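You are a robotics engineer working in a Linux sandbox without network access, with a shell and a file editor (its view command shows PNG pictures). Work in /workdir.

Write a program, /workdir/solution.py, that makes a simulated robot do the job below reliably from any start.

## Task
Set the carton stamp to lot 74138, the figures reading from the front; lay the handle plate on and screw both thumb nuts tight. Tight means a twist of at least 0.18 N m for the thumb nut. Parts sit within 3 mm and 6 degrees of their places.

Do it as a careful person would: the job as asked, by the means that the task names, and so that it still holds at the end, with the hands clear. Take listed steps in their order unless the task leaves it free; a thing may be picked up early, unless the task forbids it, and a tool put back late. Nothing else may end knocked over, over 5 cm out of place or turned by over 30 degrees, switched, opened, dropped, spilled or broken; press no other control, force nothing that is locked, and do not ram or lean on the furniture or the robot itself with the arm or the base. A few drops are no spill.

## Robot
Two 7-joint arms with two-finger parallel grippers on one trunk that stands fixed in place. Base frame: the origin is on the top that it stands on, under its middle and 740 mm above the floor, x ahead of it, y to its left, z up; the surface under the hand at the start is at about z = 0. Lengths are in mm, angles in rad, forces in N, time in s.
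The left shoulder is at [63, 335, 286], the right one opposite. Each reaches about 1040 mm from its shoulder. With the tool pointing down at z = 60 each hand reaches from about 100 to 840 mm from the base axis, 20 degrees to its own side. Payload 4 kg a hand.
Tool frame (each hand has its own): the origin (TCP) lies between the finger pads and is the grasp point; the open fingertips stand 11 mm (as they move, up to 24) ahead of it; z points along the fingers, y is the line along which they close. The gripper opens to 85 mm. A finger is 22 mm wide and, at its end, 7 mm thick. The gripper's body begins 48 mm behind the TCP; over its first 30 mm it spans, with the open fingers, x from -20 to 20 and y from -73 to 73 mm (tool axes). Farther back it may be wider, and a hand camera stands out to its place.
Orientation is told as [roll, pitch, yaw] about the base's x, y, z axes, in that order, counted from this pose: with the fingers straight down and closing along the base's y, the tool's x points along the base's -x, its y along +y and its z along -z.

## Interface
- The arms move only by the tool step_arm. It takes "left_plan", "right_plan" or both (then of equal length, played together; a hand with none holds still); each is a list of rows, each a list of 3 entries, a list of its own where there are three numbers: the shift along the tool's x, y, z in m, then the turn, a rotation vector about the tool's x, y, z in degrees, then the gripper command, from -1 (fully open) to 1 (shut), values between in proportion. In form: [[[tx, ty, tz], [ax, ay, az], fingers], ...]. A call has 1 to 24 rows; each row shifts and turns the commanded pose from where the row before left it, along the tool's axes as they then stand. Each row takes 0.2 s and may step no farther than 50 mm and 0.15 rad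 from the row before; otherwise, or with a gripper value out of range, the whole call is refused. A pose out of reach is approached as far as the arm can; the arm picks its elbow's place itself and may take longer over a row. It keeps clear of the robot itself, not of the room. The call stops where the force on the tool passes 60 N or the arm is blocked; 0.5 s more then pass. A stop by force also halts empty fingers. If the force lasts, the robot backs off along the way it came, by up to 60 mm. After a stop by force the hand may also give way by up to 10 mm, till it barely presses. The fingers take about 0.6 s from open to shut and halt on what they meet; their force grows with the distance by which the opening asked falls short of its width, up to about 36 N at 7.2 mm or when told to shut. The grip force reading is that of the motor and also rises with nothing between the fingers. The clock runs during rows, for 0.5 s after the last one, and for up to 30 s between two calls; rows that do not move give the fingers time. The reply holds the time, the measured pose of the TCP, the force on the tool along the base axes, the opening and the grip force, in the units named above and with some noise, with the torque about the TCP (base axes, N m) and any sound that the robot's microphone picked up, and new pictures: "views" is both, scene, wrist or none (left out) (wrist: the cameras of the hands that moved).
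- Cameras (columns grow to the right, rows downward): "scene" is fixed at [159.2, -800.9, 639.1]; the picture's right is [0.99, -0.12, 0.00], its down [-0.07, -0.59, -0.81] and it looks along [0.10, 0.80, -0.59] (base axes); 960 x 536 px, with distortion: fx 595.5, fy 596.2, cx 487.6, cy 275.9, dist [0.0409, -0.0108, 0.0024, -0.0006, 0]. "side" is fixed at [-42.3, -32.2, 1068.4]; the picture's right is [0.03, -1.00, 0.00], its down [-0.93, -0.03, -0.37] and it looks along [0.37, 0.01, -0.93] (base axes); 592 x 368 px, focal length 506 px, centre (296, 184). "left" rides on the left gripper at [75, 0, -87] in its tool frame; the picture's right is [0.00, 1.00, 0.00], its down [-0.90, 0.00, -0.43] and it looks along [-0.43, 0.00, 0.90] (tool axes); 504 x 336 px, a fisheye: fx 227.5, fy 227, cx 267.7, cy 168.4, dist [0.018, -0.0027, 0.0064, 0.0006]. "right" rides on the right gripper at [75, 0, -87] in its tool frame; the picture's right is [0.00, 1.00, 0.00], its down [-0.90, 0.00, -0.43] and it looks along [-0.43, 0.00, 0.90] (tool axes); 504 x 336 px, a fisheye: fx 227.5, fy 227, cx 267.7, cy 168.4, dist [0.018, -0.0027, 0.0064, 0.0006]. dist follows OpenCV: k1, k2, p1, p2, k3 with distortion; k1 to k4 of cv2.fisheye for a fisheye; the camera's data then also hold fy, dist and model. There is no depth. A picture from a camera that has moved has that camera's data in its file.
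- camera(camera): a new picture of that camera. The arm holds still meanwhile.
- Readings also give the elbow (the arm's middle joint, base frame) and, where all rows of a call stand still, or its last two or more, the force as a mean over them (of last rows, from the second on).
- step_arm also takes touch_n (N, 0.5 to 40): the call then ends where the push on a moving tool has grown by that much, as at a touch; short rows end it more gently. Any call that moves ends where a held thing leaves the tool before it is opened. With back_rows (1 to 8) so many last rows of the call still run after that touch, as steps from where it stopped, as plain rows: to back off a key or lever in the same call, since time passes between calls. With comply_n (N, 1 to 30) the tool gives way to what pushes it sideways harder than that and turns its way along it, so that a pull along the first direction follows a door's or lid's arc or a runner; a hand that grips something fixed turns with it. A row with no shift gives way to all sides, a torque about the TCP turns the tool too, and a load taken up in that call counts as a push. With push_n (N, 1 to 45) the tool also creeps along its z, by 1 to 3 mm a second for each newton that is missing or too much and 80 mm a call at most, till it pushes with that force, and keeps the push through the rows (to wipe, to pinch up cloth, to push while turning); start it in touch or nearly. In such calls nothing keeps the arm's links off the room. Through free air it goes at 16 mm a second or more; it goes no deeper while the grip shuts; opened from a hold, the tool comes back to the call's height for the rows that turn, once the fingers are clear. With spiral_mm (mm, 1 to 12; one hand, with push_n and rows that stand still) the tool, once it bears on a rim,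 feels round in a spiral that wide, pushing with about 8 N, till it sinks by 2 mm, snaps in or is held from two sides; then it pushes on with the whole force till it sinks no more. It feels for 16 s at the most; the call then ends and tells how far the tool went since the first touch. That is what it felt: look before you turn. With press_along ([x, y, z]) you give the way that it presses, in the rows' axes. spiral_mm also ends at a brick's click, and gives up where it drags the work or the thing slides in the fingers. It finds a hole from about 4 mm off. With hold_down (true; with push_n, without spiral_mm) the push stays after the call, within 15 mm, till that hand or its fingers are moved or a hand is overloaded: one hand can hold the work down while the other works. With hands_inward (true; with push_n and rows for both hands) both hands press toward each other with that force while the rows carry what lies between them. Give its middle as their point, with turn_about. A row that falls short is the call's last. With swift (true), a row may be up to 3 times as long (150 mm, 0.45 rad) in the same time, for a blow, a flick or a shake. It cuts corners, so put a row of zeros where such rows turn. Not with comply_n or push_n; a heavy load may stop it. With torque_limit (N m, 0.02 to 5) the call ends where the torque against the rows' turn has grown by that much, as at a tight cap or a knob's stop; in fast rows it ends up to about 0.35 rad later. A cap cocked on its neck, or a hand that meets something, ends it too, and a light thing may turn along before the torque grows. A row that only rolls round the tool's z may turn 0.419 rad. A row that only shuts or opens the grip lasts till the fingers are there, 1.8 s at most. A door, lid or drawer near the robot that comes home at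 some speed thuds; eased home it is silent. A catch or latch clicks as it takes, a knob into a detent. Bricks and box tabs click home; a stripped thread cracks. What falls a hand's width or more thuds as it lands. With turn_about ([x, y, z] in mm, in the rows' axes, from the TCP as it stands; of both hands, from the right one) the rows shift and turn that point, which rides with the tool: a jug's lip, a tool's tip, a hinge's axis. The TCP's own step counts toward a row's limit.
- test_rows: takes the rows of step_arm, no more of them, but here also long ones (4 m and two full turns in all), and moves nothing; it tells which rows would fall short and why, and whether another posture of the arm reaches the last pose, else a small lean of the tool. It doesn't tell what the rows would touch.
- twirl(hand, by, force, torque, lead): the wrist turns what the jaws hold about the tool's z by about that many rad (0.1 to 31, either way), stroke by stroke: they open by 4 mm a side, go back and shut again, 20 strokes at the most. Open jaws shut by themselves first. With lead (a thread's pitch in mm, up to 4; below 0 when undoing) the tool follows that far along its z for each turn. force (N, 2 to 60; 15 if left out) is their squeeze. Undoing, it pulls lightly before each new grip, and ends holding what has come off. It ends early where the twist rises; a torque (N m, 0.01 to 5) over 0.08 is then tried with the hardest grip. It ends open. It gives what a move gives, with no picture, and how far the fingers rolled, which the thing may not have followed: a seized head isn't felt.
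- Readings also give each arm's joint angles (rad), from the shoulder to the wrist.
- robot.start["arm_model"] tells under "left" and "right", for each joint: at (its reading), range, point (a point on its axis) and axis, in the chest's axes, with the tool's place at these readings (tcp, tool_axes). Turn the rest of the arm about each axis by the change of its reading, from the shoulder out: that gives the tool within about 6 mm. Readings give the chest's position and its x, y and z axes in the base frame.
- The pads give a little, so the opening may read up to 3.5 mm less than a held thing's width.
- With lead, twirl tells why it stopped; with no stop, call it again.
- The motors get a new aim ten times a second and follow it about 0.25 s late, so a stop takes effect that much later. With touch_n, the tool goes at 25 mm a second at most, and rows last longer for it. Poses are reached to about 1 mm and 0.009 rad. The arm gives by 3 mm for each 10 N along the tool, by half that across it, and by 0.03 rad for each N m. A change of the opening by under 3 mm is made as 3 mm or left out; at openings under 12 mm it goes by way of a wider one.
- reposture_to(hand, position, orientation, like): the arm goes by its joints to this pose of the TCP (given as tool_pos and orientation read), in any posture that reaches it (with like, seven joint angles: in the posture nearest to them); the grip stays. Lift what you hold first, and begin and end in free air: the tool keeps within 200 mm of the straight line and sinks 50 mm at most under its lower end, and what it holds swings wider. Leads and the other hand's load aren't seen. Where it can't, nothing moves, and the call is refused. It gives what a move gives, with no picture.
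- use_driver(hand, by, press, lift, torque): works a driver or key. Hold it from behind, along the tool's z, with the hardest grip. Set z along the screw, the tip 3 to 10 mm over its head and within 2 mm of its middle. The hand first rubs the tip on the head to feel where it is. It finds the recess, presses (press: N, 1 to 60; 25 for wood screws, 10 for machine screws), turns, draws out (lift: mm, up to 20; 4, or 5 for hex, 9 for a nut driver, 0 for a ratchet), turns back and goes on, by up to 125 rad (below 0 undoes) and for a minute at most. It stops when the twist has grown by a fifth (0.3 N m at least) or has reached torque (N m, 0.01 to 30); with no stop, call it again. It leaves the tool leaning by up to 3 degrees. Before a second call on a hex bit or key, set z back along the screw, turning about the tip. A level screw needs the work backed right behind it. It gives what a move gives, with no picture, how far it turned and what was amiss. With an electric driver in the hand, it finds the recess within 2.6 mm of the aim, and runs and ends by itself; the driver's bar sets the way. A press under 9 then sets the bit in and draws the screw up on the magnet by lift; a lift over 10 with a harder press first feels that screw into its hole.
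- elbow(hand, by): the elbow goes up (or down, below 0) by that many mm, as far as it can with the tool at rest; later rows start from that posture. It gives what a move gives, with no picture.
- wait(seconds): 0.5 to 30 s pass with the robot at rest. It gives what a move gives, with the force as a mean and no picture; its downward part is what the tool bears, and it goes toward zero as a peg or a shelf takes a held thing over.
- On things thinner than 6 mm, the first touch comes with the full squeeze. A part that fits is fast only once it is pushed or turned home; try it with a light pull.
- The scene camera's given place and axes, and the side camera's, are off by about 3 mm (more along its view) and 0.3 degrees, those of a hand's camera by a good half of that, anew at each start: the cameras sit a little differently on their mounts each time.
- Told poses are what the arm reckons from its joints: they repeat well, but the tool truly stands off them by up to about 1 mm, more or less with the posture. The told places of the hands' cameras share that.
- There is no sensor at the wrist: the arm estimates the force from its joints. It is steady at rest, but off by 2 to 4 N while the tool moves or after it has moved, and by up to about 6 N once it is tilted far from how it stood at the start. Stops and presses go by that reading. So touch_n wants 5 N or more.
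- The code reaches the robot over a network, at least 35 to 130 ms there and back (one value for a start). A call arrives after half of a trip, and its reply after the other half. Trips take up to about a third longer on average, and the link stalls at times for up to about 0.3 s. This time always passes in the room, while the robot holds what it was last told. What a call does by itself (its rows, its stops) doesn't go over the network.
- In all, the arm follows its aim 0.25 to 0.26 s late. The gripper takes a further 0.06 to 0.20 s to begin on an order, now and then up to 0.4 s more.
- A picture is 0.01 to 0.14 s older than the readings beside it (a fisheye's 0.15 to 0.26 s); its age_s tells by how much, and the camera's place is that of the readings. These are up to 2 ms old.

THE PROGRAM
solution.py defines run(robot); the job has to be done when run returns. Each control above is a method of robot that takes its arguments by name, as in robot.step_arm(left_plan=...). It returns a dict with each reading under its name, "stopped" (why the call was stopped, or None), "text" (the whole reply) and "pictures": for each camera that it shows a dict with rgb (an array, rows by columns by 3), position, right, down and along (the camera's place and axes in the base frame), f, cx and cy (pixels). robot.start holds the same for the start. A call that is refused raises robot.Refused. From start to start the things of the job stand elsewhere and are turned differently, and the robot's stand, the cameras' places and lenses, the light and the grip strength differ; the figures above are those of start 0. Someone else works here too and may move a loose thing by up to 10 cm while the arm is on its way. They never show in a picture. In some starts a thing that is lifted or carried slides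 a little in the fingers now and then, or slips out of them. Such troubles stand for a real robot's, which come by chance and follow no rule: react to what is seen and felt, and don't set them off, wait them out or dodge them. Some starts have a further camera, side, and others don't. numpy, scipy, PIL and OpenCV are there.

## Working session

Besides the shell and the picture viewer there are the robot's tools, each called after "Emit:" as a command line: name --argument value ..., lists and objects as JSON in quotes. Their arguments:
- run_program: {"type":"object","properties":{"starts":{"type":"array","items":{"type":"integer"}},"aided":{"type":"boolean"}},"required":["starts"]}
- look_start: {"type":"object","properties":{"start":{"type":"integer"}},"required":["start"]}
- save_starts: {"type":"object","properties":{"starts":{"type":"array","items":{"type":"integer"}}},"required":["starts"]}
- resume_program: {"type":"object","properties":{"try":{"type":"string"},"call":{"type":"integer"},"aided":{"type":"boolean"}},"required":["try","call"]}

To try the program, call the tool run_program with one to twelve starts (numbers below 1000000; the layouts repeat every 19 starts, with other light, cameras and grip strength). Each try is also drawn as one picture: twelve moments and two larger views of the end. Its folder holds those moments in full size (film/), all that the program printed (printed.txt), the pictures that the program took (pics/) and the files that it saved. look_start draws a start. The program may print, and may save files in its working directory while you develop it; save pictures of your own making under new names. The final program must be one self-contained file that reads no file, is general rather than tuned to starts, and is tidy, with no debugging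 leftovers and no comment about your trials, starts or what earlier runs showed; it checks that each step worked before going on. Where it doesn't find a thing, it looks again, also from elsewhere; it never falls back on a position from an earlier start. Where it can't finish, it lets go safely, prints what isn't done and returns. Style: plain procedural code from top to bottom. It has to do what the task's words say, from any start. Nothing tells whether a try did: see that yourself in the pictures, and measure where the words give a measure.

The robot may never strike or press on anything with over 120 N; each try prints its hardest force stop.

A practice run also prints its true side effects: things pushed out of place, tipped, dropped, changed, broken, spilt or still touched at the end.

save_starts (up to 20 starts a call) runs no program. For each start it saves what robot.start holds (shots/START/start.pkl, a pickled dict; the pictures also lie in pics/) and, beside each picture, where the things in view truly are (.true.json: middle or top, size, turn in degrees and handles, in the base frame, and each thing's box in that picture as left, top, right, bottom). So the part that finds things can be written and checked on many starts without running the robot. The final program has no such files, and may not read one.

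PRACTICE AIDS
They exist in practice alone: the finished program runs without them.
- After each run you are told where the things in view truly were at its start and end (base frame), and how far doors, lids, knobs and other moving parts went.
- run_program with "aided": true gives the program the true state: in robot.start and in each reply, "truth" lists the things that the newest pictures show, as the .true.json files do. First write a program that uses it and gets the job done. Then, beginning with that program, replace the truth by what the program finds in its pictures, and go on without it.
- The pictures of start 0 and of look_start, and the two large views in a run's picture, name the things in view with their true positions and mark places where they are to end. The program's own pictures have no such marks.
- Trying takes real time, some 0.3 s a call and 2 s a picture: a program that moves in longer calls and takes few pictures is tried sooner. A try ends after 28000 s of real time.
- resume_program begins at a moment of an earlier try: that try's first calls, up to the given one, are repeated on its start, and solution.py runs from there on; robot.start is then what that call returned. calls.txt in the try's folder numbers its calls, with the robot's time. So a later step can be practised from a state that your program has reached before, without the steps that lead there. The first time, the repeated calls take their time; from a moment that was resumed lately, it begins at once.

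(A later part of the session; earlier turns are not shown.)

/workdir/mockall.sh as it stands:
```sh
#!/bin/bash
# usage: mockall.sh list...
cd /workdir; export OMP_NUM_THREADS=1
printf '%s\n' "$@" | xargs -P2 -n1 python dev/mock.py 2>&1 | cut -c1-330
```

```bash
cd /workdir; cat dev/p6_handle.py dev/p7_job.py
```

```text
# ---------------------------------------------------------------- taking and putting down

HOVER = 50.0


def grasps_of(kind, holds, pitches, offsets):
    """Tool poses in a thing's frame, with the width between the fingers, a cost, and whether the hold is straight from above.

    A hold is a turn of the closing line, its middle, its width and its cost; an offset tells how far the
    fingertips lie aside of and beyond that middle, and what that costs."""
    rows = [(pose(turn @ about(Y, np.radians(pitch)) @ DOWN, centre) @ shift(aside, 0, deep - fingertip(width)),
             width, cost + extra, pitch == 0 and cost == 0 and (aside, deep) == offsets[0][:2])
            for turn, centre, width, cost in holds for pitch in pitches for aside, deep, extra in offsets]
    frames, widths, costs, straight = map(np.array, zip(*rows))
    fits = np.zeros(len(rows), bool)
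    for width in set(widths):
        fits[widths == width] = hand_clearance(shift(0, 0, 500) @ frames[widths == width], width + 3, thing_boxes(dict(kind=kind, frame=shift(0, 0, 500)))) > 0
    return dict(frames=frames[fits], widths=widths[fits], costs=costs[fits], straight=straight[fits])


GRASPS = dict(
    type=grasps_of("type", [(turn @ about(Z, half), *hold) for half in (0, np.pi) for turn, *hold in
                    ((np.eye(3), (0, 0, 10.6), 25.7, 0), (about(Z, np.pi / 2), (0, 0, 10.6), 19.3, 0.1),
                     (np.eye(3), (0, 0, -11), 19.6, 0.8), (about(Z, np.pi / 2), (0, 0, -11), 15.2, 0.8), (about(X, np.pi / 2), (0, 0, 0), 38.8, 1.2))], range(-180, 180, 15),
                   [(0, 3, 0.2), (0, 8, 0), (4, 6, 0.3), (-4, 6, 0.3), (4, 1, 0.7), (-4, 1, 0.7), (0, -2, 1.0)]),
    nut=grasps_of("nut", [(about(Z, i * np.pi / 12), (0, 0, 2), 27.8, 0) for i in range(24)], range(-180, 180, 15),
                  [(0, 6, 0), (0, 3, 0.4), (0, 0, 1.2)]),
    plate=grasps_of("plate", [(about(Z, i * np.pi / 2), (0, 0, 17), 32.0, 0.1 * (i % 2 == 0)) for i in range(4)], range(-105, 106, 15),
                    [(0, 15, 0), (0, 9, 0.3), (5, 9, 0.6), (-5, 9, 0.6)]))
STANCES = dict(type=[(np.eye(3), 0)] + [(about(axis, np.pi / 2), 4) for axis in (X, Y, -X, -Y)],
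               nut=[(np.eye(3), 0), (about(X, np.pi / 2), 6), (about(X, -np.pi / 2), 6)], plate=[(np.eye(3), 0), (about(X, 1.5), 4), (about(X, -1.5), 4)])


def free_stands(thing):
    """Poses in which a thing can be stood on a free part of the table, and their costs."""
    kind, holder = thing["kind"], world["holder"][:3, 3]
    tall = world["tall"] + stand_boxes() + column_boxes("left") + column_boxes("right")
    boxes = boxes_of([thing]) + tall
    spots = np.array(list(itertools.product(range(140, 540, 20), range(-480, 481, 20), [5.0])))
    room = np.min([box_distance(spots, *part) for part in boxes] + [box_distance(spots, *part) - 60 for part in tall], 0)
    costs = (np.linalg.norm(spots - thing["frame"][:3, 3], axis=1) + np.linalg.norm(spots - holder, axis=1)) / 500 - np.minimum(room, 80) / 60
    costs += 1.5 * sum(~in_reach(hand, pose(DOWN, spots + 35 * Z)) for hand in HANDS) + 0.3 * int(thing["tries"]) * state["random"].random(len(spots))
    chosen = []
    for i in np.argsort(costs):
        if room[i] > 42 and all(np.linalg.norm(spots[i] - spots[j]) > 55 for j in chosen):
            chosen.append(i)
    rows = [(pose(about(Z, yaw) @ turn, spots[i]), costs[i] + extra) for i in chosen[:16] for turn, extra in STANCES[kind]
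            for yaw in np.arange(12) * np.pi / 6]
    frames, costs = map(np.array, zip(*rows))
    frames[:, 2, 3] -= lowest(SHAPES[kind], frames)
    clear = clearance(moved_spheres(shift(0, 0, 20) @ frames, outline_spheres(kind)), [(shift(0, 0, 20) @ frame, half) for frame, half in boxes]) > 12
    return frames[clear], costs[clear]


def closed_clearance(tools, widths, spare, boxes):
    """The hand's clearance at tool poses and on the way up from them, with the fingers so much wider than each width."""
    gaps = np.zeros(len(tools))
    for width in np.unique(widths):
        above = pose(place=np.outer((0, 12, 28, HOVER), Z))[:, None] @ tools[widths == width]
        gaps[widths == width] = hand_clearance(above, width + spare, boxes).min(0)
    return gaps


def usable_grasps(hand, thing, straight):
    """The grasps by which a hand can take a thing where it is, with the opening for each."""
    grasps = GRASPS[thing["kind"]]
    tools = thing["frame"] @ grasps["frames"]
    keep = (tools[:, 2, 2] < -0.35) & in_reach(hand, tools) & (grasps["straight"] | (not straight))
    frames, widths, costs, tools = grasps["frames"][keep], grasps["widths"][keep], grasps["costs"][keep], tools[keep]
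    boxes = obstacles(hand, [thing])
    spares = np.array([20, 14, 8])
    gaps = np.minimum([closed_clearance(tools, widths, spare, boxes + thing_boxes(thing)) for spare in spares],
                      closed_clearance(tools, widths, 0, boxes))
    risks = 0.25 * np.maximum(5 - gaps, 0) + 0.04 * (20 - spares[:, None]) + 100 * (gaps < 1)
    costs = costs + risks.min(0) + 0.5 * (np.pi - lean(tools))
    keep = costs < 50
    return frames[keep], widths[keep], (widths + spares[risks.argmin(0)])[keep], costs[keep]


def placing_costs(hand, thing, tools, widths):
    """What it costs to let a thing go at each tool pose; infinite where the hand cannot."""
    boxes = obstacles(hand, [thing])
    gaps = np.minimum(closed_clearance(tools, widths, 0, boxes), closed_clearance(tools, widths, 14, boxes))
    return np.where(gaps > 1.5, 0.2 * np.maximum(8 - gaps, 0), np.inf)


def transfer_path(hand, pick, place, long_way):
    """The way that a hand would take with a thing, in a fixed number of poses."""
    corners = [shift(0, 0, HOVER) @ pick, pick, lifted(pick, 160), lifted(place, 160), shift(0, 0, -20) @ place]
    legs = [glide(a, b, steps, long_way and steps > 9) for a, b, steps in zip(corners, corners[1:], (1, 3, 22, 4))]
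    return np.concatenate([corners[:1], legs[0], legs[1], bowed(hand, legs[2]), legs[3]])


def plan(thing, goals, goal_costs, straight):
    """The best way for one hand to take a thing to one of the goals: hand, grasp, opening, path and posture; or None."""
    options = []
    for hand in HANDS:
        (frames, widths, openings, costs), boxes = usable_grasps(hand, thing, straight), obstacles(hand, [thing])
        costs = costs + 0.7 * int(thing["tries"]) * (state["random"].random(len(costs)) + state["random"].random())
        picks, places = thing["frame"] @ frames, goals[:, None] @ frames
        costs = goal_costs[:, None] + costs + 0.5 * (np.pi - lean(places)) + 0.2 * apart(picks, places)[1]
        pairs = np.argwhere((places[..., 2, 2] < -0.35) & in_reach(hand, places))
        pairs = pairs[hand_clearance(places[tuple(pairs.T)], 30, []) > 0] if len(pairs) else pairs
        pairs = pairs[np.argsort(costs[tuple(pairs.T)])][:4000]
        for first in range(0, len(pairs), 400):
            goal, grasp = pairs[first:first + 400].T
            total = costs[goal, grasp] + placing_costs(hand, thing, places[goal, grasp], widths[grasp])
            best = [(i, long_way) for i in np.argsort(total)[:20] if np.isfinite(total[i]) for long_way in (False, True)]
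            if not best:
                continue
            paths = np.array([transfer_path(hand, picks[grasp[i]], places[goal[i], grasp[i]], long_way) for i, long_way in best])
            gaps = [hand_clearance(path[4:-4], 30, boxes, moved_spheres(inverse(frames[grasp[i]]), outline_spheres(thing["kind"]))).min()
                    for path, (i, _) in zip(paths, best)]
            cost, index, joints = best_path(hand, paths, [total[i] + 0.5 * long_way + 6 * (gap < 18) for (i, long_way), gap in zip(best, gaps)])
            if np.isfinite(cost):
                i = best[index][0]
                options.append(dict(cost=cost, hand=hand, grasp=frames[grasp[i]], width=widths[grasp[i]], opening=openings[grasp[i]],
                                    goal=goals[goal[i]], path=paths[index], joints=joints))
                break
    return min(options, key=lambda option: option["cost"], default=None)


def is_holding(hand, thing):
    return thing["width"] - 5 < gap_of(hand) < thing["width"] + 3


def look_in_hand(hand):
    """See whether the held thing has slid or turned between the fingers; returns the view."""
    thing, view = state[hand]["thing"], painted(snap(hand))
    kind, axes, before = thing["kind"], view["tool"][:3, :3], view["tool"] @ thing["held"]
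    if not is_holding(hand, thing):
        raise Trouble(f"the {kind} has left the fingers")
    thing["frame"] = before
    steady = dict(type=(0.7, 0.2, 0.2, 0.004, 0.01, 0.004), nut=(0.7, 0.2, 0.2, 0.01, 0.01, 0.004), plate=(2, 0.2, 2, 0.1, 0.1, 0.1))[kind]
    loose = dict(type=(1, 0.2, 4, 0.004, 0.15, 0.004), nut=(1, 0.2, 4, 0.1, 0.15, 0.004), plate=(4, 0.2, 4, 0.2, 0.5, 0.2))[kind]
    pivot, screens = view["tool"] @ shift(0, 0, 18), screens_round(thing)
    turns = (0, -0.2, 0.2) + (-0.5, 0.5, -0.9, 0.9) * (kind == "plate")
    guesses = [shift(0, 0, -slide) @ pivot @ pose(about(Y, turn)) @ inverse(pivot) @ before for turn in turns for slide in (0, 3, 7)]
    fits = [(*align(SHAPES[kind], before, [view], (4, 3, 2, 1.5, 1.5), steady, screens, axes), 0.12)]
    fits += [(*align(SHAPES[kind], guess, [view], (5, 4, 3, 2, 1.5, 1.5), loose, screens, axes), 0) for guess in guesses]
    frame, quality, _ = max(fits, key=lambda fit: fit[1] + fit[2] - 0.1 * apart(fit[0], before)[1])
    dbg("  in hand", kind, (frame[:3, 3] - before[:3, 3]) @ axes, np.degrees(rotvec(axes.T @ frame[:3, :3] @ before[:3, :3].T @ axes)), round(quality, 2), round(fits[0][1], 2), frame[:3, 3])
    if quality > 0.2:
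        thing.update(frame=frame, held=inverse(view["tool"]) @ frame)
    state[hand]["load"] = moved_spheres(thing["held"], outline_spheres(kind))
    return view


def reach_round(thing, choice):
    """Bring the open fingers round a thing by a planned grasp, after seeing that it is still where it was."""
    hand, kind, views, planned = choice["hand"], thing["kind"], thing["views"], thing["frame"]
    rest(OTHER[hand])
    go(hand, choice["path"], choice["joints"], choice["opening"])
    view = painted(snap(hand))
    world["views"], thing["views"] = [view], []
    frame = refit(kind, [planned], [view, view] + views, [thing])[0]
    if kind == "nut" or frame[:3, 0] @ planned[:3, 0] < 0:  # the shapes look the same when turned about their z
        spin = heading(frame[:3, :3].T @ planned[:3, 0])
        frame = frame @ pose(about(Z, spin if kind == "nut" else np.pi))
    if not bears_out(view, thing, frame, 0.24) or apart(frame, planned)[0] > 7 or apart(frame, planned)[1] > 0.25:
        raise Trouble(f"the {kind} is no longer where it was")
    tool = frame @ choice["grasp"]
    move(hand, [shift(0, 0, HOVER - 12) @ tool])
    thing.update(frame=frame, held=inverse(choice["grasp"]), width=choice["width"])
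    state[hand]["thing"], world["views"] = thing, []
    if follow(hand, [steered(hand, tool)], 20, touch_n=10):
        raise Trouble(f"the fingers met something on their way down to the {kind}")
    return tool


def take(thing, choice):
    """Take a thing up by a planned grasp."""
    hand, tool = choice["hand"], reach_round(thing, choice)
    off = (thing["frame"][:3, 3] - spot(tool_of(hand), thing["held"][:3, 3])) @ tool[:3, :3]
    thing["held"] = shift(off[0], 0, off[2]) @ thing["held"]
    fingers(hand, 0)
    if not is_holding(hand, thing):
        raise Trouble(f"the fingers did not close on the {thing['kind']}")
    forget(thing)
    move(hand, [shift(0, 0, 12) @ state[hand]["aim"], shift(0, 0, HOVER) @ state[hand]["aim"]], 20)
    look_in_hand(hand)


def carry_to(hand, goals, costs):
    """Bring the held thing to a little above the cheapest goal that the arm can get it to; returns that goal's index."""
    thing = state[hand]["thing"]
    tools = goals @ inverse(thing["held"])
    costs = costs + 0.5 * (np.pi - lean(tools)) + 0.2 * apart(tools, state[hand]["aim"])[1]
    order = [i for i in np.argsort(costs) if tools[i, 2, 2] < -0.3 and in_reach(hand, tools[i])]
    if order:
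        costs[order] += placing_costs(hand, thing, shift(0, 0, 3) @ tools[order], np.full(len(order), thing["width"]))
    for i in sorted(order, key=lambda i: costs[i])[:15]:
        path = np.array([shift(0, 0, 25) @ tools[i], shift(0, 0, -20 * (goals[i, 2, 3] > 45)) @ tools[i]])
        way = way_to(hand, path) if np.isfinite(costs[i]) else None
        if way is not None:
            move(hand, way)
            return i
    raise Trouble(f"the {hand} hand cannot bring the {thing['kind']} where it is wanted")


def release(hand):
    """Open the fingers, note where that leaves the thing, and draw the hand up."""
    thing, state[hand]["thing"], state[hand]["load"], world["views"] = state[hand]["thing"], None, NO_LOAD, []
    thing["views"] = []
    if not is_known(thing):
        thing.update(frame=tool_of(hand) @ thing["held"], lost=not is_holding(hand, thing))
        world["things"].append(thing)
    fingers(hand, max(thing["width"] + 14, gap_of(hand)))
    move(hand, [shift(0, 0, 8) @ state[hand]["aim"], shift(0, 0, HOVER) @ state[hand]["aim"]], 25)


def stand_down(hand, planned=None):
    """Stand the held thing on a free part of the table and let it go."""
    thing = state[hand]["thing"]
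    goals, costs = free_stands(thing)
    if planned is not None:
        goals, costs = np.concatenate([goals, [planned]]), np.r_[costs, costs.min() - 3]
    goal = goals[carry_to(hand, goals, costs)]
    look_in_hand(hand)
    tool = goal @ inverse(thing["held"])
    move(hand, [shift(0, 0, 20) @ tool])
    follow(hand, [shift(0, 0, 6) @ tool], 5, touch_n=6) or follow(hand, [shift(0, 0, -0.5) @ tool], 1.5, touch_n=6)
    release(hand)


def let_go(hand):
    """Free a hand after a trouble: what it still carries is stood on the table, or else lowered where it is."""
    thing = state[hand]["thing"]
    if thing is None:
        return
    state["readings"] = state["robot"].wait(seconds=1)
    if not is_known(thing) and is_holding(hand, thing):
        try:
            move(hand, [lifted(state[hand]["aim"], 130)])
            look_in_hand(hand)
            return stand_down(hand)
        except Trouble as trouble:
            print(trouble)
        if state[hand]["thing"] and is_holding(hand, thing):
            follow(hand, [shift(0, 0, 25 - tool_of(hand)[2, 3]) @ state[hand]["aim"]], 5, touch_n=6)
    if state[hand]["thing"]:
        release(hand)


# ---------------------------------------------------------------- the steps of the job

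ENTRY = dict(type=20.9, plate=23.0, nut=7.8)  # how far a thing sinks from the rim or the stud's tip to its seat
GUIDED = dict(type=14.0, plate=10.0, nut=3.5)  # from this height over its seat it slides home by itself
TIGHT, TWIST = 0.18, 0.3  # N m: the twist that counts as tight, and the one that is given


def own_seats(thing):
    """The seats at which a thing may belong, in the holder's frame."""
    seats = SEATS[thing["kind"]]
    return seats[[figure == thing["figure"] for figure in LOT]] if thing["figure"] else seats


def is_identified(thing):
    return bool(thing["views"]) and (thing["kind"] != "type" or bool(thing["figure"]))


def sits_at(thing, seat):
    """Whether a thing has been seen in a seat; a nut may be anywhere on the thread."""
    local = inverse(world["holder"] @ seat) @ thing["frame"]
    depth = local[2, 3] + THREAD_LENGTH / 2 * (thing["kind"] == "nut")
    height, tilt = dict(type=(2.5, 0.1), plate=(2.5, 0.03), nut=(7, 0.2))[thing["kind"]]
    facing = dict(type=local[0, 0], plate=abs(local[0, 0]), nut=1)[thing["kind"]]
    return is_identified(thing) and np.hypot(*local[:2, 3]) < 3.5 and abs(depth) < height and lean(local) < tilt and facing > 0.99


def seated(kind):
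    return [thing for thing in things_of(kind) if any(sits_at(thing, seat) for seat in own_seats(thing))]


def all_seated(kind):
    return all(any(sits_at(thing, seat) for thing in seated(kind)) for seat in SEATS[kind])


def free_seats(thing):
    """The poses in the holder's frame in which a thing can be put in now."""
    others = [other["frame"] for other in things_of(thing["kind"]) if other is not thing]
    seats = [seat for seat in own_seats(thing) if all(apart(world["holder"] @ seat, other)[0] > 14 for other in others)]
    turns = dict(type=1, plate=2, nut=24)[thing["kind"]]
    return np.array([seat @ pose(about(Z, 2 * np.pi * i / turns)) for seat in seats for i in range(turns)]).reshape(-1, 4, 4)


def loose(kind):
    """The things of a kind that may be needed and are not in their seats, the likeliest to succeed first."""
    things = [thing for thing in things_of(kind) if not any(thing is other for other in seated(kind))]
    if kind == "type":
        spares = [thing for thing in things if thing["figure"] and thing["figure"] not in LOT]
        racked = [thing for thing in things if apart(world["rack"] @ POCKETS, thing["frame"])[0].min() < 5]
        unclear = [thing for thing in racked if not thing["figure"] and len(spares) < COUNTS["type"] - len(LOT)]
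        things = [thing for thing in things if not any(thing is other for other in spares + unclear)]
    return sorted(things, key=lambda thing: thing["tries"] + 0.5 * (not is_upright(thing)))


def entries(thing):
    """The poses from which a thing can be lowered into a free seat."""
    return shift(0, 0, ENTRY[thing["kind"]] + 2) @ world["holder"] @ free_seats(thing)


def onward_cost(thing, frame, stands):
    """What the next move of a thing would cost if it stood in that pose: to its seat, or from lying to upright."""
    before, thing["frame"] = thing["frame"], frame
    goals = entries(thing) if is_upright(thing) else stands[lean(stands) < 0.1]
    choice = plan(thing, goals, np.zeros(len(goals)), is_upright(thing))
    thing["frame"] = before
    return choice["cost"] if choice else 30


def stand_anew(thing):
    """Stand a thing on a free part of the table, upright if one move can do that; False if no hand can take it."""
    stands, costs = free_stands(thing)
    distance, angle = apart(stands, thing["frame"])
    for stance in (lean(stands) < 0.1, lean(stands) > 0.1):
        left, choices = stance & ((distance > 25) | (angle > 0.4)), []
        while len(choices) < 6 and all(onward > 7 for onward, _ in choices):
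            choice = plan(thing, stands[left], costs[left], False)
            if not choice:
                break
            choices.append((onward_cost(thing, choice["goal"], stands), choice))
            away, turned = apart(stands, choice["goal"])
            left &= (away > 120) | (turned > 0.6)
        if choices:
            onward, choice = min(choices, key=lambda entry: entry[0] + entry[1]["cost"])
            dbg("staging", thing["kind"], choice["hand"], round(choice["cost"], 1), round(onward, 1), len(choices), choice["opening"], choice["width"], choice["goal"][:3, 3], np.degrees(lean(choice["goal"])).round(), np.degrees(np.pi - lean(choice["path"][[1, -1]])))
            take(thing, choice)
            stand_down(choice["hand"], choice["goal"])
            thing["tries"] += 0.3
            return True
    return False


def make_room(thing):
    """Move the nearest other loose part of the job away from a thing that no hand can get at."""
    others = [other for kind in SEATS for other in loose(kind) if other is not thing and other["views"]
              and np.hypot(*(other["frame"] - world["holder"])[:2, 3]) > STUD_SPAN + 5]
    gaps = [min(box_distance(middle(thing), *part) for part in thing_boxes(other)) for other in others]
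    if not any(gaps[i] < 70 and stand_anew(others[i]) for i in np.argsort(gaps)):
        thing["views"] = []
        raise Trouble(f"no hand can take the {thing['kind']} where it lies")


def refit_holder(view, held):
    """Place the holder as this camera sees it now, so that the errors of camera and arm cancel."""
    screens = [part for thing in world["things"] + [held] for part in thing_boxes(thing)]
    frame, quality = align(SHAPES["holder"], world["holder"], [view], (4, 3, 2, 1.5, 1.5), (2, 2, 0.1, 1e-3, 1e-3, 0.02), screens)
    dbg("  holder", frame[:3, 3], np.degrees(heading(frame[:3, 0])).round(2), round(quality, 2))
    frame[2, 3] = HOLDER_TOP
    if quality > 0.35:
        world["holder"] = frame
    elif held["kind"] != "nut":  # with a nut over a stud, the camera may face away from the holder
        world["moved"] = True
        raise Trouble("the holder is no longer where it was")


def map_anew():
    """Find the furniture again; the things that were in the holder are taken to have gone with it."""
    before, inside = world["holder"], [thing for kind in SEATS for thing in seated(kind)]
    map_furniture(survey_anew())
    world.update(moved=False, views=[])
    for thing in inside:
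        thing["frame"] = world["holder"] @ inverse(before) @ thing["frame"]


def insert(hand, seat):
    """Lower the held thing into its seat; where it meets the rim or a stud's tip, the hand feels round for the way in."""
    thing = state[hand]["thing"]
    entry = ENTRY[thing["kind"]]

    def tool_at(rise):
        return shift(0, 0, rise) @ world["holder"] @ seat @ inverse(thing["held"])

    def is_in():
        dbg("  DEPTH", thing["kind"], tool_of(hand)[:3, 3] - tool_at(0)[:3, 3])
        return tool_of(hand)[2, 3] < tool_at(GUIDED[thing["kind"]])[2, 3]

    for _ in range(3):
        for rise in (12, 6):
            refit_holder(look_in_hand(hand), thing)
            move(hand, [steered(hand, tool_at(entry + rise))], 15)
        move(hand, [steered(hand, tool_at(entry + 3))])
        follow(hand, [steered(hand, tool_at(-1))], 2, touch_n=6)
        if not is_in() and is_holding(hand, thing):
            note(hand, state["robot"].step_arm(**{hand + "_plan": [[[0, 0, 0], [0, 0, 0], 1]] * 2}, push_n=8, spiral_mm=3))
        if is_in() or not is_holding(hand, thing):
            return release(hand)
        move(hand, [shift(0, 0, 25) @ state[hand]["aim"]], 10)
    raise Trouble(f"the {thing['kind']} does not go into its seat")


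def fit_in(thing):
    """Take a thing to its seat if a hand can do so with a hold from straight above; else bring it nearer to that."""
    seats, goals = free_seats(thing), entries(thing)
    choice = is_identified(thing) and plan(thing, goals, np.zeros(len(goals)), True)
    if choice:
        dbg("direct", thing["kind"], thing["figure"], choice["hand"], round(choice["cost"], 1), choice["opening"])
        take(thing, choice)
        insert(choice["hand"], seats[carry_to(choice["hand"], goals, np.zeros(len(goals)))])
    elif not stand_anew(thing):
        make_room(thing)


def fit_next(kind):
    """One step toward having the things of a kind in their seats; True once they are."""
    if all_seated(kind):
        return True
    for thing in loose(kind):
        if thing["tries"] < 5:
            try:
                fit_in(thing)
            except Trouble:
                thing["tries"] += 1
                raise
            return False
    print(f"a {kind} is missing; looking over the table again")
    world["things"] = [thing for thing in world["things"] if thing["kind"] != kind] + seated(kind)
    world["views"] = []
    take_stock(survey_anew())
    return False


def wind(nut, angle):
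    """Turn a nut on its stud by that angle at most (below 0 undoes it); True if it came to be tight on the way."""
    choice = plan(nut, nut["frame"] @ pose(about(Z, np.arange(24) * np.pi / 12)), np.zeros(24), True)
    nut["tries"] += 0.2
    if not choice:
        nut["views"] = []
        raise Trouble("no hand can get at the nut on its stud")
    hand, calls = choice["hand"], int(np.ceil(abs(angle) / 20))
    over = (reach_round(nut, choice) - nut["frame"])[:3, 3]
    for call in range(calls):
        if call:
            move(hand, [steered(hand, pose(tool_of(hand)[:3, :3], nut["frame"][:3, 3] + over))])
        reply = note(hand, state["robot"].twirl(hand=hand, by=angle / calls, torque=TWIST if angle > 0 else 2 * TWIST, lead=THREAD_PITCH * np.sign(angle)))
        nut["frame"] = shift(0, 0, -THREAD_PITCH * np.sign(angle) * abs(reply.get("fingers rolled", 0)) / (2 * np.pi)) @ nut["frame"]
        if reply["stopped"]:
            break
    release(hand)
    examine(nut)
    told = re.search(r"about ([\d.]+) N m", reply["stopped"] or "")
    tight = "torque asked" in (reply["stopped"] or "") or bool(told) and float(told[1]) > 1.2 * TIGHT
    if reply["stopped"] and not tight or not any(nut is other for other in seated("nut")):
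        raise Trouble(f"the nut did not turn on its stud as it should ({reply['stopped']})")
    return tight


def start_nuts():
    """One step toward having both nuts on their studs and run down to just over the plate, which one alone would lever up."""
    for nut in seated("nut"):
        rise = nut["frame"][2, 3] - NUT_SEAT
        dbg("nut rise", rise)
        if rise > 2.8:
            wind(nut, 2 * np.pi * (THREAD_LENGTH - 0.45 if rise > THREAD_LENGTH - 2 else rise - 1.3) / THREAD_PITCH)
            return False
    return fit_next("nut")


def tighten_nuts():
    """Tighten the nuts in turn; True if both hold the twist and the plate lies flat. If it does not, the low nut is eased."""
    if not start_nuts():
        return False
    high, low = sorted(seated("nut"), key=lambda nut: -nut["frame"][2, 3])
    if not all(wind(nut, 18) for nut in (high, low, high)):
        return False
    if not things_of("plate"):
        take_stock(survey_anew())
    for plate in things_of("plate"):
        slope = examine(plate) and plate["frame"][2, 0] * np.sign(plate["frame"][:3, 0] @ (high["frame"] - low["frame"])[:3, 3])
        dbg("plate slope", np.degrees(slope), plate["frame"][:3, 3])
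        if abs(slope) > 0.02:
            lever = STUD_SPAN - 2.5 * SLOT_PITCH
            wind(low if slope > 0 else high, -2 * np.pi * (lever * abs(slope) + 0.3) / THREAD_PITCH)
            return False
    return bool(seated("plate"))


def clear_hands():
    for hand in HANDS:
        rest(hand)
    return True


def keep_at(step, tries):
    """Repeat a step until it tells that its part of the job is done; before each, free the hands and check what has moved."""
    for _ in range(tries):
        try:
            for hand in HANDS:
                let_go(hand)
            if world["moved"]:
                map_anew()
            for thing in [thing for thing in world["things"] if not thing["views"]]:
                examine(thing)
            if step():
                return True
        except (Trouble, state["robot"].Refused) as trouble:
            print(trouble)
    return False


def run(robot):
    begin(robot)
    steps = [(f"set the types to {LOT}", lambda: fit_next("type"), 45), ("lay the handle plate on", lambda: fit_next("plate"), 16),
             ("screw the thumb nuts on", start_nuts, 24), ("tighten the thumb nuts", tighten_nuts, 8)]
    try:
        take_stock(survey())
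        while steps and keep_at(*steps[0][1:]):
            steps.pop(0)
    except (Trouble, robot.Refused) as trouble:
        print(trouble)
    keep_at(clear_hands, 3)
    print("Not done: " + "; ".join(step[0] for step in steps) if steps else f"The stamp is set to lot {LOT}, with both nuts tight.")
```

```bash
cd /workdir; time ./mockall.sh 0 1 2 3 4 5 6 7 9 10 11 12 14 15 18 8
```

```text
1 ran done 8 sim888 cpu31 {'swing': 14, 'snap': 117, 'step': 308} ['The stamp is set to lot 74138, with both nuts tight.']
0 ran done 8 sim964 cpu38 {'swing': 35, 'snap': 121, 'step': 315} ['the right arm cannot follow its path', 'The stamp is set to lot 74138, with both nuts tight.']
3 ran done 8 sim847 cpu24 {'swing': 17, 'snap': 108, 'step': 277} ['the left arm cannot follow its path', 'The stamp is set to lot 74138, with both nuts tight.']
2 ran done 8 sim933 cpu34 {'swing': 24, 'snap': 121, 'step': 315} ['HIT-8.3@[401. 482. 330.]', 'the left arm finds no way to another posture', 'no camera can be brought to look there', 'the right arm cannot follow its path', 'The stamp is set to lot 74138, with both nuts tight.']
4 ran done 8 sim890 cpu28 {'swing': 17, 'snap': 111, 'step': 291} ['The stamp is set to lot 74138, with both nuts tight.']
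5 ran done 8 sim917 cpu37 {'swing': 22, 'snap': 116, 'step': 308} ['the left arm cannot follow its path', 'The stamp is set to lot 74138, with both nuts tight.']
6 ran done 8 sim909 cpu37 {'swing': 3, 'snap': 121, 'step': 325} ['The stamp is set to lot 74138, with both nuts tight.']
7 ran done 8 sim859 cpu28 {'swing': 20, 'snap': 107, 'step': 277} ['HIT-51.9@[450. 541. 305.]', 'HIT-51.9@[450. 541. 330.]', 'HIT-33.9@[441. 522. 330.]', 'HIT-14.8@[432. 504. 330.]', 'The stamp is set to lot 74138, with both nuts tight.']
9 ran done 8 sim800 cpu19 {'swing': 16, 'snap': 94, 'step': 243} ['The stamp is set to lot 74138, with both nuts tight.']
10 ran done 8 sim836 cpu21 {'swing': 15, 'snap': 100, 'step': 253} ['HIT-1.2@[227. -93.  64.]', 'The stamp is set to lot 74138, with both nuts tight.']
11 ran done 8 sim785 cpu19 {'swing': 17, 'snap': 94, 'step': 242} ['The stamp is set to lot 74138, with both nuts tight.']
12 ran done 8 sim903 cpu28 {'swing': 20, 'snap': 118, 'step': 306} ['the right arm cannot follow its path', 'the left arm cannot follow its path', 'The stamp is set to lot 74138, with both nuts tight.']
14 ran done 8 sim852 cpu21 {'swing': 20, 'snap': 105, 'step': 266} ['the left arm cannot follow its path', 'The stamp is set to lot 74138, with both nuts tight.']
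Traceback (most recent call last):
  File "/workdir/dev/mock.py", line 112, in <module>
    m=source(); W=WORLDS[s]; things=copy.deepcopy(W['things'])
                  ~~~~~~^^^
KeyError: 18
Traceback (most recent call last):
  File "/workdir/dev/mock.py", line 112, in <module>
    m=source(); W=WORLDS[s]; things=copy.deepcopy(W['things'])
                  ~~~~~~^^^
KeyError: 8
15 ran done 8 sim940 cpu31 {'swing': 25, 'snap': 111, 'step': 297} ['The stamp is set to lot 74138, with both nuts tight.']
real	3m34.220s
user	6m36.097s
sys	0m4.209s
```

Emit:
run_program --starts '[6,18,7,8,9,10,11,12,14,15,0,2]' --aided true

```text
start 6: the program ran to its end; ended at 1722 s after 774 calls; force stops 0; side effects: none; picture: runs/013_start6/film.png
truly, at the start (base frame, mm): figure seven type middle [478.0, 196.0, 20.0], turned -77.0 degrees; figure four type middle [461.0, 150.0, 10.0], turned 76.0 degrees; figure one type middle [298.0, 260.0, 31.0], turned -90.0 degrees; figure three type middle [223.0, 270.0, 10.0], turned -34.0 degrees; figure eight type middle [298.0, 110.0, 31.0], turned -90.0 degrees; handle plate middle [255.0, -480.0, 15.0], turned -179.0 degrees; thumb nut middle [333.0, -362.0, 16.0], turned -145.0 degrees; thumb nut middle [294.0, -237.0, 16.0], turned -171.0 degrees; figure zero type middle [368.0, 260.0, 31.0], turned -90.0 degrees; stamp leaflet middle [589.0, -54.0, 133.0], turned -85.0 degrees; figure two type middle [368.0, 110.0, 31.0], turned -90.0 degrees; figure five type middle [298.0, 210.0, 31.0], turned -90.0 degrees; type rack middle [333.0, 185.0, 11.0], turned -90.0 degrees; type holder middle [348.0, -70.0, 41.0], turned -90.0 degrees; setting cradle middle [348.0, -70.0, 12.0], turned -90.0 degrees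; stamp parts board middle [338.0, -321.0, 9.0], turned -91.0 degrees
truly, at the end (base frame, mm): figure four type middle [348.0, -49.0, 27.0], turned -90.0 degrees; figure one type middle [348.0, -70.0, 27.0], turned -90.0 degrees; figure three type middle [348.0, -91.0, 27.0], turned -90.0 degrees; figure eight type middle [348.0, -112.0, 27.0], turned -91.0 degrees; handle plate middle [347.0, -70.0, 78.0], turned -90.0 degrees; thumb nut middle [349.0, 10.0, 61.0], turned 116.0 degrees; thumb nut middle [348.0, -150.0, 62.0], turned -76.0 degrees
real 3924 cpu 272 | a type is missing; looking over the table again | The stamp is set to lot 74138, with both nuts tight.

start 18: the simulator could not run this start; take another

start 7: the program ran to its end; ended at 2614 s after 1264 calls; force stops 0; side effects: none; picture: runs/013_start7/film.png
truly, at the start (base frame, mm): figure seven type middle [368.0, 310.0, 31.0], turned -90.0 degrees; figure four type middle [481.0, 255.0, 20.0], turned -90.0 degrees; figure one type middle [298.0, 360.0, 31.0], turned -90.0 degrees; figure three type middle [208.0, 243.0, 10.0], turned -163.0 degrees; figure eight type middle [208.0, 163.0, 10.0], turned -171.0 degrees; handle plate middle [406.0, -255.0, 50.0], turned -89.0 degrees; thumb nut middle [297.0, -188.0, 16.0], turned 91.0 degrees; thumb nut middle [249.0, -318.0, 8.0], turned 101.0 degrees; figure zero type middle [368.0, 360.0, 31.0], turned -90.0 degrees; type holder middle [348.0, 30.0, 41.0], turned -90.0 degrees; stamp leaflet middle [581.0, 33.0, 133.0], turned -85.0 degrees; setting cradle middle [348.0, 30.0, 12.0], turned -90.0 degrees; figure two type middle [368.0, 210.0, 31.0], turned -90.0 degrees; figure five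 type middle [298.0, 310.0, 31.0], turned -90.0 degrees; type rack middle [333.0, 285.0, 11.0], turned -90.0 degrees; stamp parts board middle [371.0, -255.0, 9.0], turned -89.0 degrees
truly, at the end (base frame, mm): figure seven type middle [348.0, 73.0, 26.0], turned -90.0 degrees; figure four type middle [348.0, 52.0, 27.0], turned -90.0 degrees; figure one type middle [348.0, 31.0, 27.0], turned -90.0 degrees; figure three type middle [348.0, 10.0, 27.0], turned -90.0 degrees; figure eight type middle [349.0, -11.0, 27.0], turned -90.0 degrees; handle plate middle [348.0, 31.0, 78.0], turned -90.0 degrees; thumb nut middle [348.0, -49.0, 62.0], turned 152.0 degrees; thumb nut middle [348.0, 111.0, 61.0], turned -10.0 degrees
truly, parts that move: left box-seven latch turns from 0 (shut) to 170 (open) degrees: 170 at the start, 170 to 170 on the way, 170 at the end
real 5152 cpu 508 | a type is missing; looking over the table again | The stamp is set to lot 74138, with both nuts tight.

start 8: the program ran to its end; ended at 1347 s after 561 calls; force stops 0; side effects: none; picture: runs/013_start8/film.png
truly, at the start (base frame, mm): figure seven type middle [369.0, 213.0, 31.0], turned -88.0 degrees; figure four type middle [371.0, 163.0, 31.0], turned -88.0 degrees; figure one type middle [293.0, 336.0, 10.0], turned 85.0 degrees; figure three type middle [301.0, 161.0, 31.0], turned -88.0 degrees; figure eight type middle [302.0, 111.0, 31.0], turned -88.0 degrees; handle plate middle [287.0, -409.0, 40.0], turned 162.0 degrees; thumb nut middle [328.0, -279.0, 16.0], turned 88.0 degrees; thumb nut middle [420.0, -272.0, 16.0], turned 71.0 degrees; stamp leaflet middle [616.0, -97.0, 133.0], turned -94.0 degrees; figure zero type middle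 [368.0, 263.0, 31.0], turned -88.0 degrees; type holder middle [348.0, -70.0, 41.0], turned -90.0 degrees; setting cradle middle [348.0, -70.0, 12.0], turned -90.0 degrees; figure five type middle [299.0, 211.0, 31.0], turned -88.0 degrees; figure two type middle [372.0, 113.0, 31.0], turned -88.0 degrees; type rack middle [335.0, 187.0, 11.0], turned -88.0 degrees; stamp parts board middle [332.0, -346.0, 9.0], turned -105.0 degrees
truly, at the end (base frame, mm): figure seven type middle [348.0, -28.0, 26.0], turned -90.0 degrees; figure four type middle [348.0, -49.0, 26.0], turned -90.0 degrees; figure one type middle [348.0, -70.0, 26.0], turned -90.0 degrees; figure three type middle [348.0, -91.0, 26.0], turned -90.0 degrees; figure eight type middle [348.0, -112.0, 26.0], turned -90.0 degrees; handle plate middle [347.0, -70.0, 78.0], turned 90.0 degrees; thumb nut middle [348.0, -150.0, 61.0], turned 84.0 degrees; thumb nut middle [348.0, 10.0, 61.0], turned 12.0 degrees
real 3163 cpu 183 | the right arm cannot follow its path | The stamp is set to lot 74138, with both nuts tight.

start 9: the program ran to its end; ended at 1398 s after 573 calls; force stops 0; side effects: none; picture: runs/013_start9/film.png
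truly, at the start (base frame, mm): figure seven type middle [204.0, 302.0, 13.0], turned 1.0 degrees; figure four type middle [412.0, 246.0, 13.0], turned -86.0 degrees; figure one type middle [244.0, 309.0, 31.0], turned -88.0 degrees; figure three type middle [248.0, 209.0, 31.0], turned -88.0 degrees; figure eight type middle [249.0, 160.0, 31.0], turned -88.0 degrees; handle plate middle [332.0, -353.0, 50.0], turned 86.0 degrees; thumb nut middle [257.0, -253.0, 16.0], turned -92.0 degrees; thumb nut middle [365.0, -208.0, 16.0], turned 3.0 degrees; type holder middle [298.0, -20.0, 41.0], turned -90.0 degrees; stamp leaflet middle [550.0, -96.0, 133.0], turned -81.0 degrees; setting cradle middle [298.0, -20.0, 12.0], turned -90.0 degrees; figure zero type middle [314.0, 312.0, 31.0], turned -88.0 degrees; figure two type middle [319.0, 162.0, 31.0], turned -88.0 degrees; figure five type middle [246.0, 259.0, 31.0], turned -88.0 degrees; type rack middle [282.0, 236.0, 11.0], turned -88.0 degrees; stamp parts board middle [307.0, -311.0, 9.0], turned -85.0 degrees
truly, at the end (base frame, mm): figure seven type middle [297.0, 23.0, 27.0], turned -90.0 degrees; figure four type middle [298.0, 2.0, 27.0], turned -90.0 degrees; figure one type middle [297.0, -19.0, 27.0], turned -90.0 degrees; figure three type middle [298.0, -40.0, 27.0], turned -90.0 degrees; figure eight type middle [298.0, -61.0, 26.0], turned -90.0 degrees; handle plate middle [298.0, -19.0, 78.0], turned 90.0 degrees; thumb nut middle [297.0, 61.0, 62.0], turned -60.0 degrees; thumb nut middle [298.0, -99.0, 61.0], turned -61.0 degrees
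real 3333 cpu 183 | no hand can take the type where it lies | The stamp is set to lot 74138, with both nuts tight.

start 10: the program ran to its end; ended at 1383 s after 575 calls; force stops 0; side effects: none; picture: runs/013_start10/film.png
truly, at the start (base frame, mm): figure seven type middle [278.0, -37.0, 20.0], turned 90.0 degrees; figure four type middle [112.0, 135.0, 13.0], turned 81.0 degrees; figure one type middle [255.0, 205.0, 20.0], turned 68.0 degrees; figure three type middle [198.0, 60.0, 31.0], turned -90.0 degrees; figure eight type middle [198.0, 10.0, 31.0], turned -90.0 degrees; handle plate middle [300.0, -489.0, 40.0], turned -124.0 degrees; thumb nut middle [345.0, -302.0, 8.0], turned -144.0 degrees; thumb nut middle [147.0, -528.0, 8.0], turned -108.0 degrees; stamp leaflet middle [507.0, -166.0, 133.0], turned -94.0 degrees; type holder middle [248.0, -170.0, 41.0], turned -90.0 degrees; figure two type middle [268.0, 10.0, 31.0], turned -90.0 degrees; figure zero type middle [268.0, 160.0, 31.0], turned -90.0 degrees; setting cradle middle [248.0, -170.0, 12.0], turned -90.0 degrees; stamp parts board middle [229.0, -420.0, 9.0], turned -86.0 degrees; type rack middle [233.0, 85.0, 11.0], turned -90.0 degrees; figure five type middle [198.0, 110.0, 31.0], turned -90.0 degrees
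truly, at the end (base frame, mm): figure seven type middle [248.0, -128.0, 26.0], turned -90.0 degrees; figure four type middle [248.0, -149.0, 26.0], turned -90.0 degrees; figure one type middle [248.0, -170.0, 27.0], turned -90.0 degrees; figure three type middle [248.0, -191.0, 27.0], turned -90.0 degrees; figure eight type middle [248.0, -212.0, 27.0], turned -90.0 degrees; handle plate middle [248.0, -170.0, 78.0], turned -90.0 degrees; thumb nut middle [248.0, -90.0, 61.0], turned 132.0 degrees; thumb nut middle [247.0, -250.0, 61.0], turned -55.0 degrees
real 3241 cpu 182 | the left arm cannot follow its path | The stamp is set to lot 74138, with both nuts tight.

start 11: the program ran to its end; ended at 1341 s after 591 calls; force stops 0; side effects: none; picture: runs/013_start11/film.png
truly, at the start (base frame, mm): figure seven type middle [318.0, 310.0, 31.0], turned -90.0 degrees; figure four type middle [318.0, 260.0, 31.0], turned -90.0 degrees; figure one type middle [248.0, 360.0, 31.0], turned -90.0 degrees; figure three type middle [248.0, 260.0, 31.0], turned -90.0 degrees; figure eight type middle [248.0, 210.0, 31.0], turned -90.0 degrees; handle plate middle [345.0, -217.0, 23.0], turned -1.0 degrees; thumb nut middle [272.0, -318.0, 16.0], turned 55.0 degrees; thumb nut middle [374.0, -156.0, 9.0], turned -44.0 degrees; type holder middle [298.0, 30.0, 41.0], turned -90.0 degrees; stamp leaflet middle [551.0, 111.0, 133.0], turned -91.0 degrees; setting cradle middle [298.0, 30.0, 12.0], turned -90.0 degrees; figure zero type middle [318.0, 360.0, 31.0], turned -90.0 degrees; figure two type middle [318.0, 210.0, 31.0], turned -90.0 degrees; figure five type middle [248.0, 310.0, 31.0], turned -90.0 degrees; type rack middle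 [283.0, 285.0, 11.0], turned -90.0 degrees; stamp parts board middle [288.0, -225.0, 9.0], turned -90.0 degrees
truly, at the end (base frame, mm): figure seven type middle [297.0, 72.0, 27.0], turned -90.0 degrees; figure four type middle [297.0, 51.0, 27.0], turned -90.0 degrees; figure one type middle [298.0, 30.0, 27.0], turned -90.0 degrees; figure three type middle [297.0, 9.0, 26.0], turned -90.0 degrees; figure eight type middle [298.0, -12.0, 26.0], turned -90.0 degrees; handle plate middle [298.0, 30.0, 78.0], turned 90.0 degrees; thumb nut middle [297.0, 110.0, 62.0], turned 51.0 degrees; thumb nut middle [298.0, -50.0, 61.0], turned -76.0 degrees
real 3359 cpu 216 | no camera can be brought to look there | The stamp is set to lot 74138, with both nuts tight.

start 12: the program ran to its end; ended at 1574 s after 772 calls; force stops 0; side effects: none; picture: runs/013_start12/film.png
truly, at the start (base frame, mm): figure seven type middle [334.0, 238.0, 10.0], turned 135.0 degrees; figure four type middle [311.0, 159.0, 20.0], turned -49.0 degrees; figure one type middle [302.0, 350.0, 20.0], turned -14.0 degrees; figure three type middle [180.0, 407.0, 13.0], turned 2.0 degrees; figure eight type middle [198.0, 160.0, 31.0], turned -90.0 degrees; handle plate middle [196.0, -403.0, 40.0], turned -69.0 degrees; thumb nut middle [266.0, -196.0, 13.0], turned -106.0 degrees; thumb nut middle [318.0, -260.0, 16.0], turned 108.0 degrees; stamp leaflet middle [479.0, 88.0, 133.0], turned -82.0 degrees; figure zero type middle [268.0, 310.0, 31.0], turned -90.0 degrees; type holder middle [248.0, -20.0, 41.0], turned -90.0 degrees; setting cradle middle [248.0, -20.0, 12.0], turned -90.0 degrees; figure two type middle [268.0, 160.0, 31.0], turned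 -90.0 degrees; figure five type middle [198.0, 260.0, 31.0], turned -90.0 degrees; type rack middle [233.0, 235.0, 11.0], turned -90.0 degrees
truly, at the end (base frame, mm): figure seven type middle [247.0, 21.0, 27.0], turned -90.0 degrees; figure four type middle [248.0, 1.0, 27.0], turned -90.0 degrees; figure one type middle [247.0, -21.0, 27.0], turned -90.0 degrees; figure three type middle [177.0, 406.0, 13.0], turned 2.0 degrees; figure eight type middle [247.0, -62.0, 27.0], turned -89.0 degrees; handle plate middle [196.0, -403.0, 40.0], turned -69.0 degrees; thumb nut middle [266.0, -196.0, 13.0], turned -106.0 degrees; thumb nut middle [318.0, -260.0, 16.0], turned 108.0 degrees
real 3478 cpu 427 | the right arm finds no way to another posture | Not done: set the types to 74138; lay the handle plate on; screw the thumb nuts on; tighten the thumb nuts

start 14: the program ran to its end; ended at 1523 s after 632 calls; force stops 0; side effects: none; picture: runs/013_start14/film.png
truly, at the start (base frame, mm): figure seven type middle [368.0, 160.0, 31.0], turned -90.0 degrees; figure four type middle [327.0, 21.0, 20.0], turned -85.0 degrees; figure one type middle [401.0, 325.0, 20.0], turned -179.0 degrees; figure three type middle [298.0, 110.0, 31.0], turned -90.0 degrees; figure eight type middle [213.0, 209.0, 10.0], turned 4.0 degrees; handle plate middle [302.0, -342.0, 40.0], turned -173.0 degrees; thumb nut middle [428.0, -283.0, 8.0], turned 117.0 degrees; thumb nut middle [254.0, -436.0, 10.0], turned -40.0 degrees; type holder middle [348.0, -120.0, 41.0], turned -90.0 degrees; setting cradle middle [348.0, -120.0, 12.0], turned -90.0 degrees; stamp leaflet middle [588.0, -7.0, 133.0], turned -82.0 degrees; figure zero type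 middle [368.0, 210.0, 31.0], turned -90.0 degrees; figure five type middle [298.0, 160.0, 31.0], turned -90.0 degrees; figure two type middle [368.0, 60.0, 31.0], turned -90.0 degrees; type rack middle [333.0, 135.0, 11.0], turned -90.0 degrees; stamp parts board middle [342.0, -417.0, 9.0], turned -98.0 degrees
truly, at the end (base frame, mm): figure seven type middle [349.0, -78.0, 26.0], turned -90.0 degrees; figure four type middle [349.0, -99.0, 26.0], turned -90.0 degrees; figure three type middle [349.0, -141.0, 27.0], turned -90.0 degrees; handle plate middle [349.0, -120.0, 78.0], turned -90.0 degrees; thumb nut middle [349.0, -40.0, 61.0], turned 19.0 degrees; thumb nut middle [349.0, -200.0, 62.0], turned -39.0 degrees
real 3426 cpu 201 | the right hand did not get where it was sent (stopped in row 18 (right hand): the held thing left the tool; the commanded pose is now the measured one) | The stamp is set to lot 74138, with both nuts tight.

start 15: the simulator could not run this start; take another

start 0: the simulator could not run this start; take another

start 2: the program did not end by itself; ended at 153 s after 96 calls; force stops 0; side effects: none; picture: runs/013_start2/film.png
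truly, at the start (base frame, mm): figure seven type middle [268.0, 260.0, 31.0], turned -90.0 degrees; figure four type middle [268.0, 210.0, 31.0], turned -90.0 degrees; figure one type middle [201.0, 430.0, 20.0], turned -11.0 degrees; figure three type middle [198.0, 210.0, 31.0], turned -90.0 degrees; figure eight type middle [297.0, 111.0, 10.0], turned 0.0 degrees; handle plate middle [230.0, -191.0, 23.0], turned -16.0 degrees; thumb nut middle [275.0, -178.0, 16.0], turned -87.0 degrees; thumb nut middle [251.0, -388.0, 11.0], turned -126.0 degrees; stamp leaflet middle [486.0, 85.0, 133.0], turned -91.0 degrees; type holder middle [248.0, -20.0, 41.0], turned -90.0 degrees; setting cradle middle [248.0, -20.0, 12.0], turned -90.0 degrees; figure zero type middle [268.0, 310.0, 31.0], turned -90.0 degrees; figure two type middle [268.0, 160.0, 31.0], turned -90.0 degrees; figure five type middle [198.0, 260.0, 31.0], turned -90.0 degrees; type rack middle [233.0, 235.0, 11.0], turned -90.0 degrees; stamp parts board middle [266.0, -276.0, 9.0], turned -97.0 degrees
truly, at the end (base frame, mm): figure seven type middle [268.0, 260.0, 31.0], turned -90.0 degrees; figure four type middle [268.0, 210.0, 31.0], turned -90.0 degrees; figure one type middle [201.0, 430.0, 20.0], turned -11.0 degrees; figure three type middle [198.0, 210.0, 31.0], turned -90.0 degrees; figure eight type middle [297.0, 111.0, 10.0], turned 0.0 degrees; handle plate middle [230.0, -191.0, 23.0], turned -16.0 degrees; thumb nut middle [275.0, -178.0, 16.0], turned -87.0 degrees; thumb nut middle [251.0, -388.0, 11.0], turned -126.0 degrees; figure zero type middle [268.0, 310.0, 31.0], turned -90.0 degrees; figure five type middle [198.0, 260.0, 31.0], turned -90.0 degrees; type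 rack middle [233.0, 235.0, 11.0], turned -90.0 degrees; figure two type middle [268.0, 160.0, 31.0], turned -90.0 degrees; type holder middle [248.0, -20.0, 41.0], turned -90.0 degrees; setting cradle middle [248.0, -20.0, 12.0], turned -90.0 degrees; stamp leaflet middle [486.0, 85.0, 133.0], turned -91.0 degrees
```

```bash
cd /workdir; ls runs | tail -20; for s in 18 15 0 2; do echo == $s; ls runs/013_start$s 2>/dev/null; tail -5 runs/013_start$s/printed.txt 2>/dev/null; tail -3 runs/013_start$s/calls.txt 2>/dev/null | cut -c1-300; done; df -h /workdir /tmp | cat; free -m; du -sh runs
```

```text
011_start17
011_start2
012_start17
012_start18
012_start3
012_start4
012_start5
012_start6
013_start0
013_start10
013_start11
013_start12
013_start14
013_start15
013_start18
013_start2
013_start6
013_start7
013_start8
013_start9
== 18
debug.txt
pics
printed.txt
solution.py
== 15
debug.txt
pics
printed.txt
solution.py
== 0
debug.txt
pics
printed.txt
solution.py
== 2
calls.txt
debug.txt
film
film.png
pics
printed.txt
solution.py
94 151.9 s step_arm
95 153.2 s wait
96 153.3 s camera
Filesystem      Size  Used Avail Use% Mounted on
/dev/vda        252G  4.3G   77G   6% /
/dev/vda        252G  4.3G   77G   6% /
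               total        used        free      shared  buff/cache   available
Mem:            3984         359        3574          13         277        3625
Swap:              0           0           0
2.8G	runs
```

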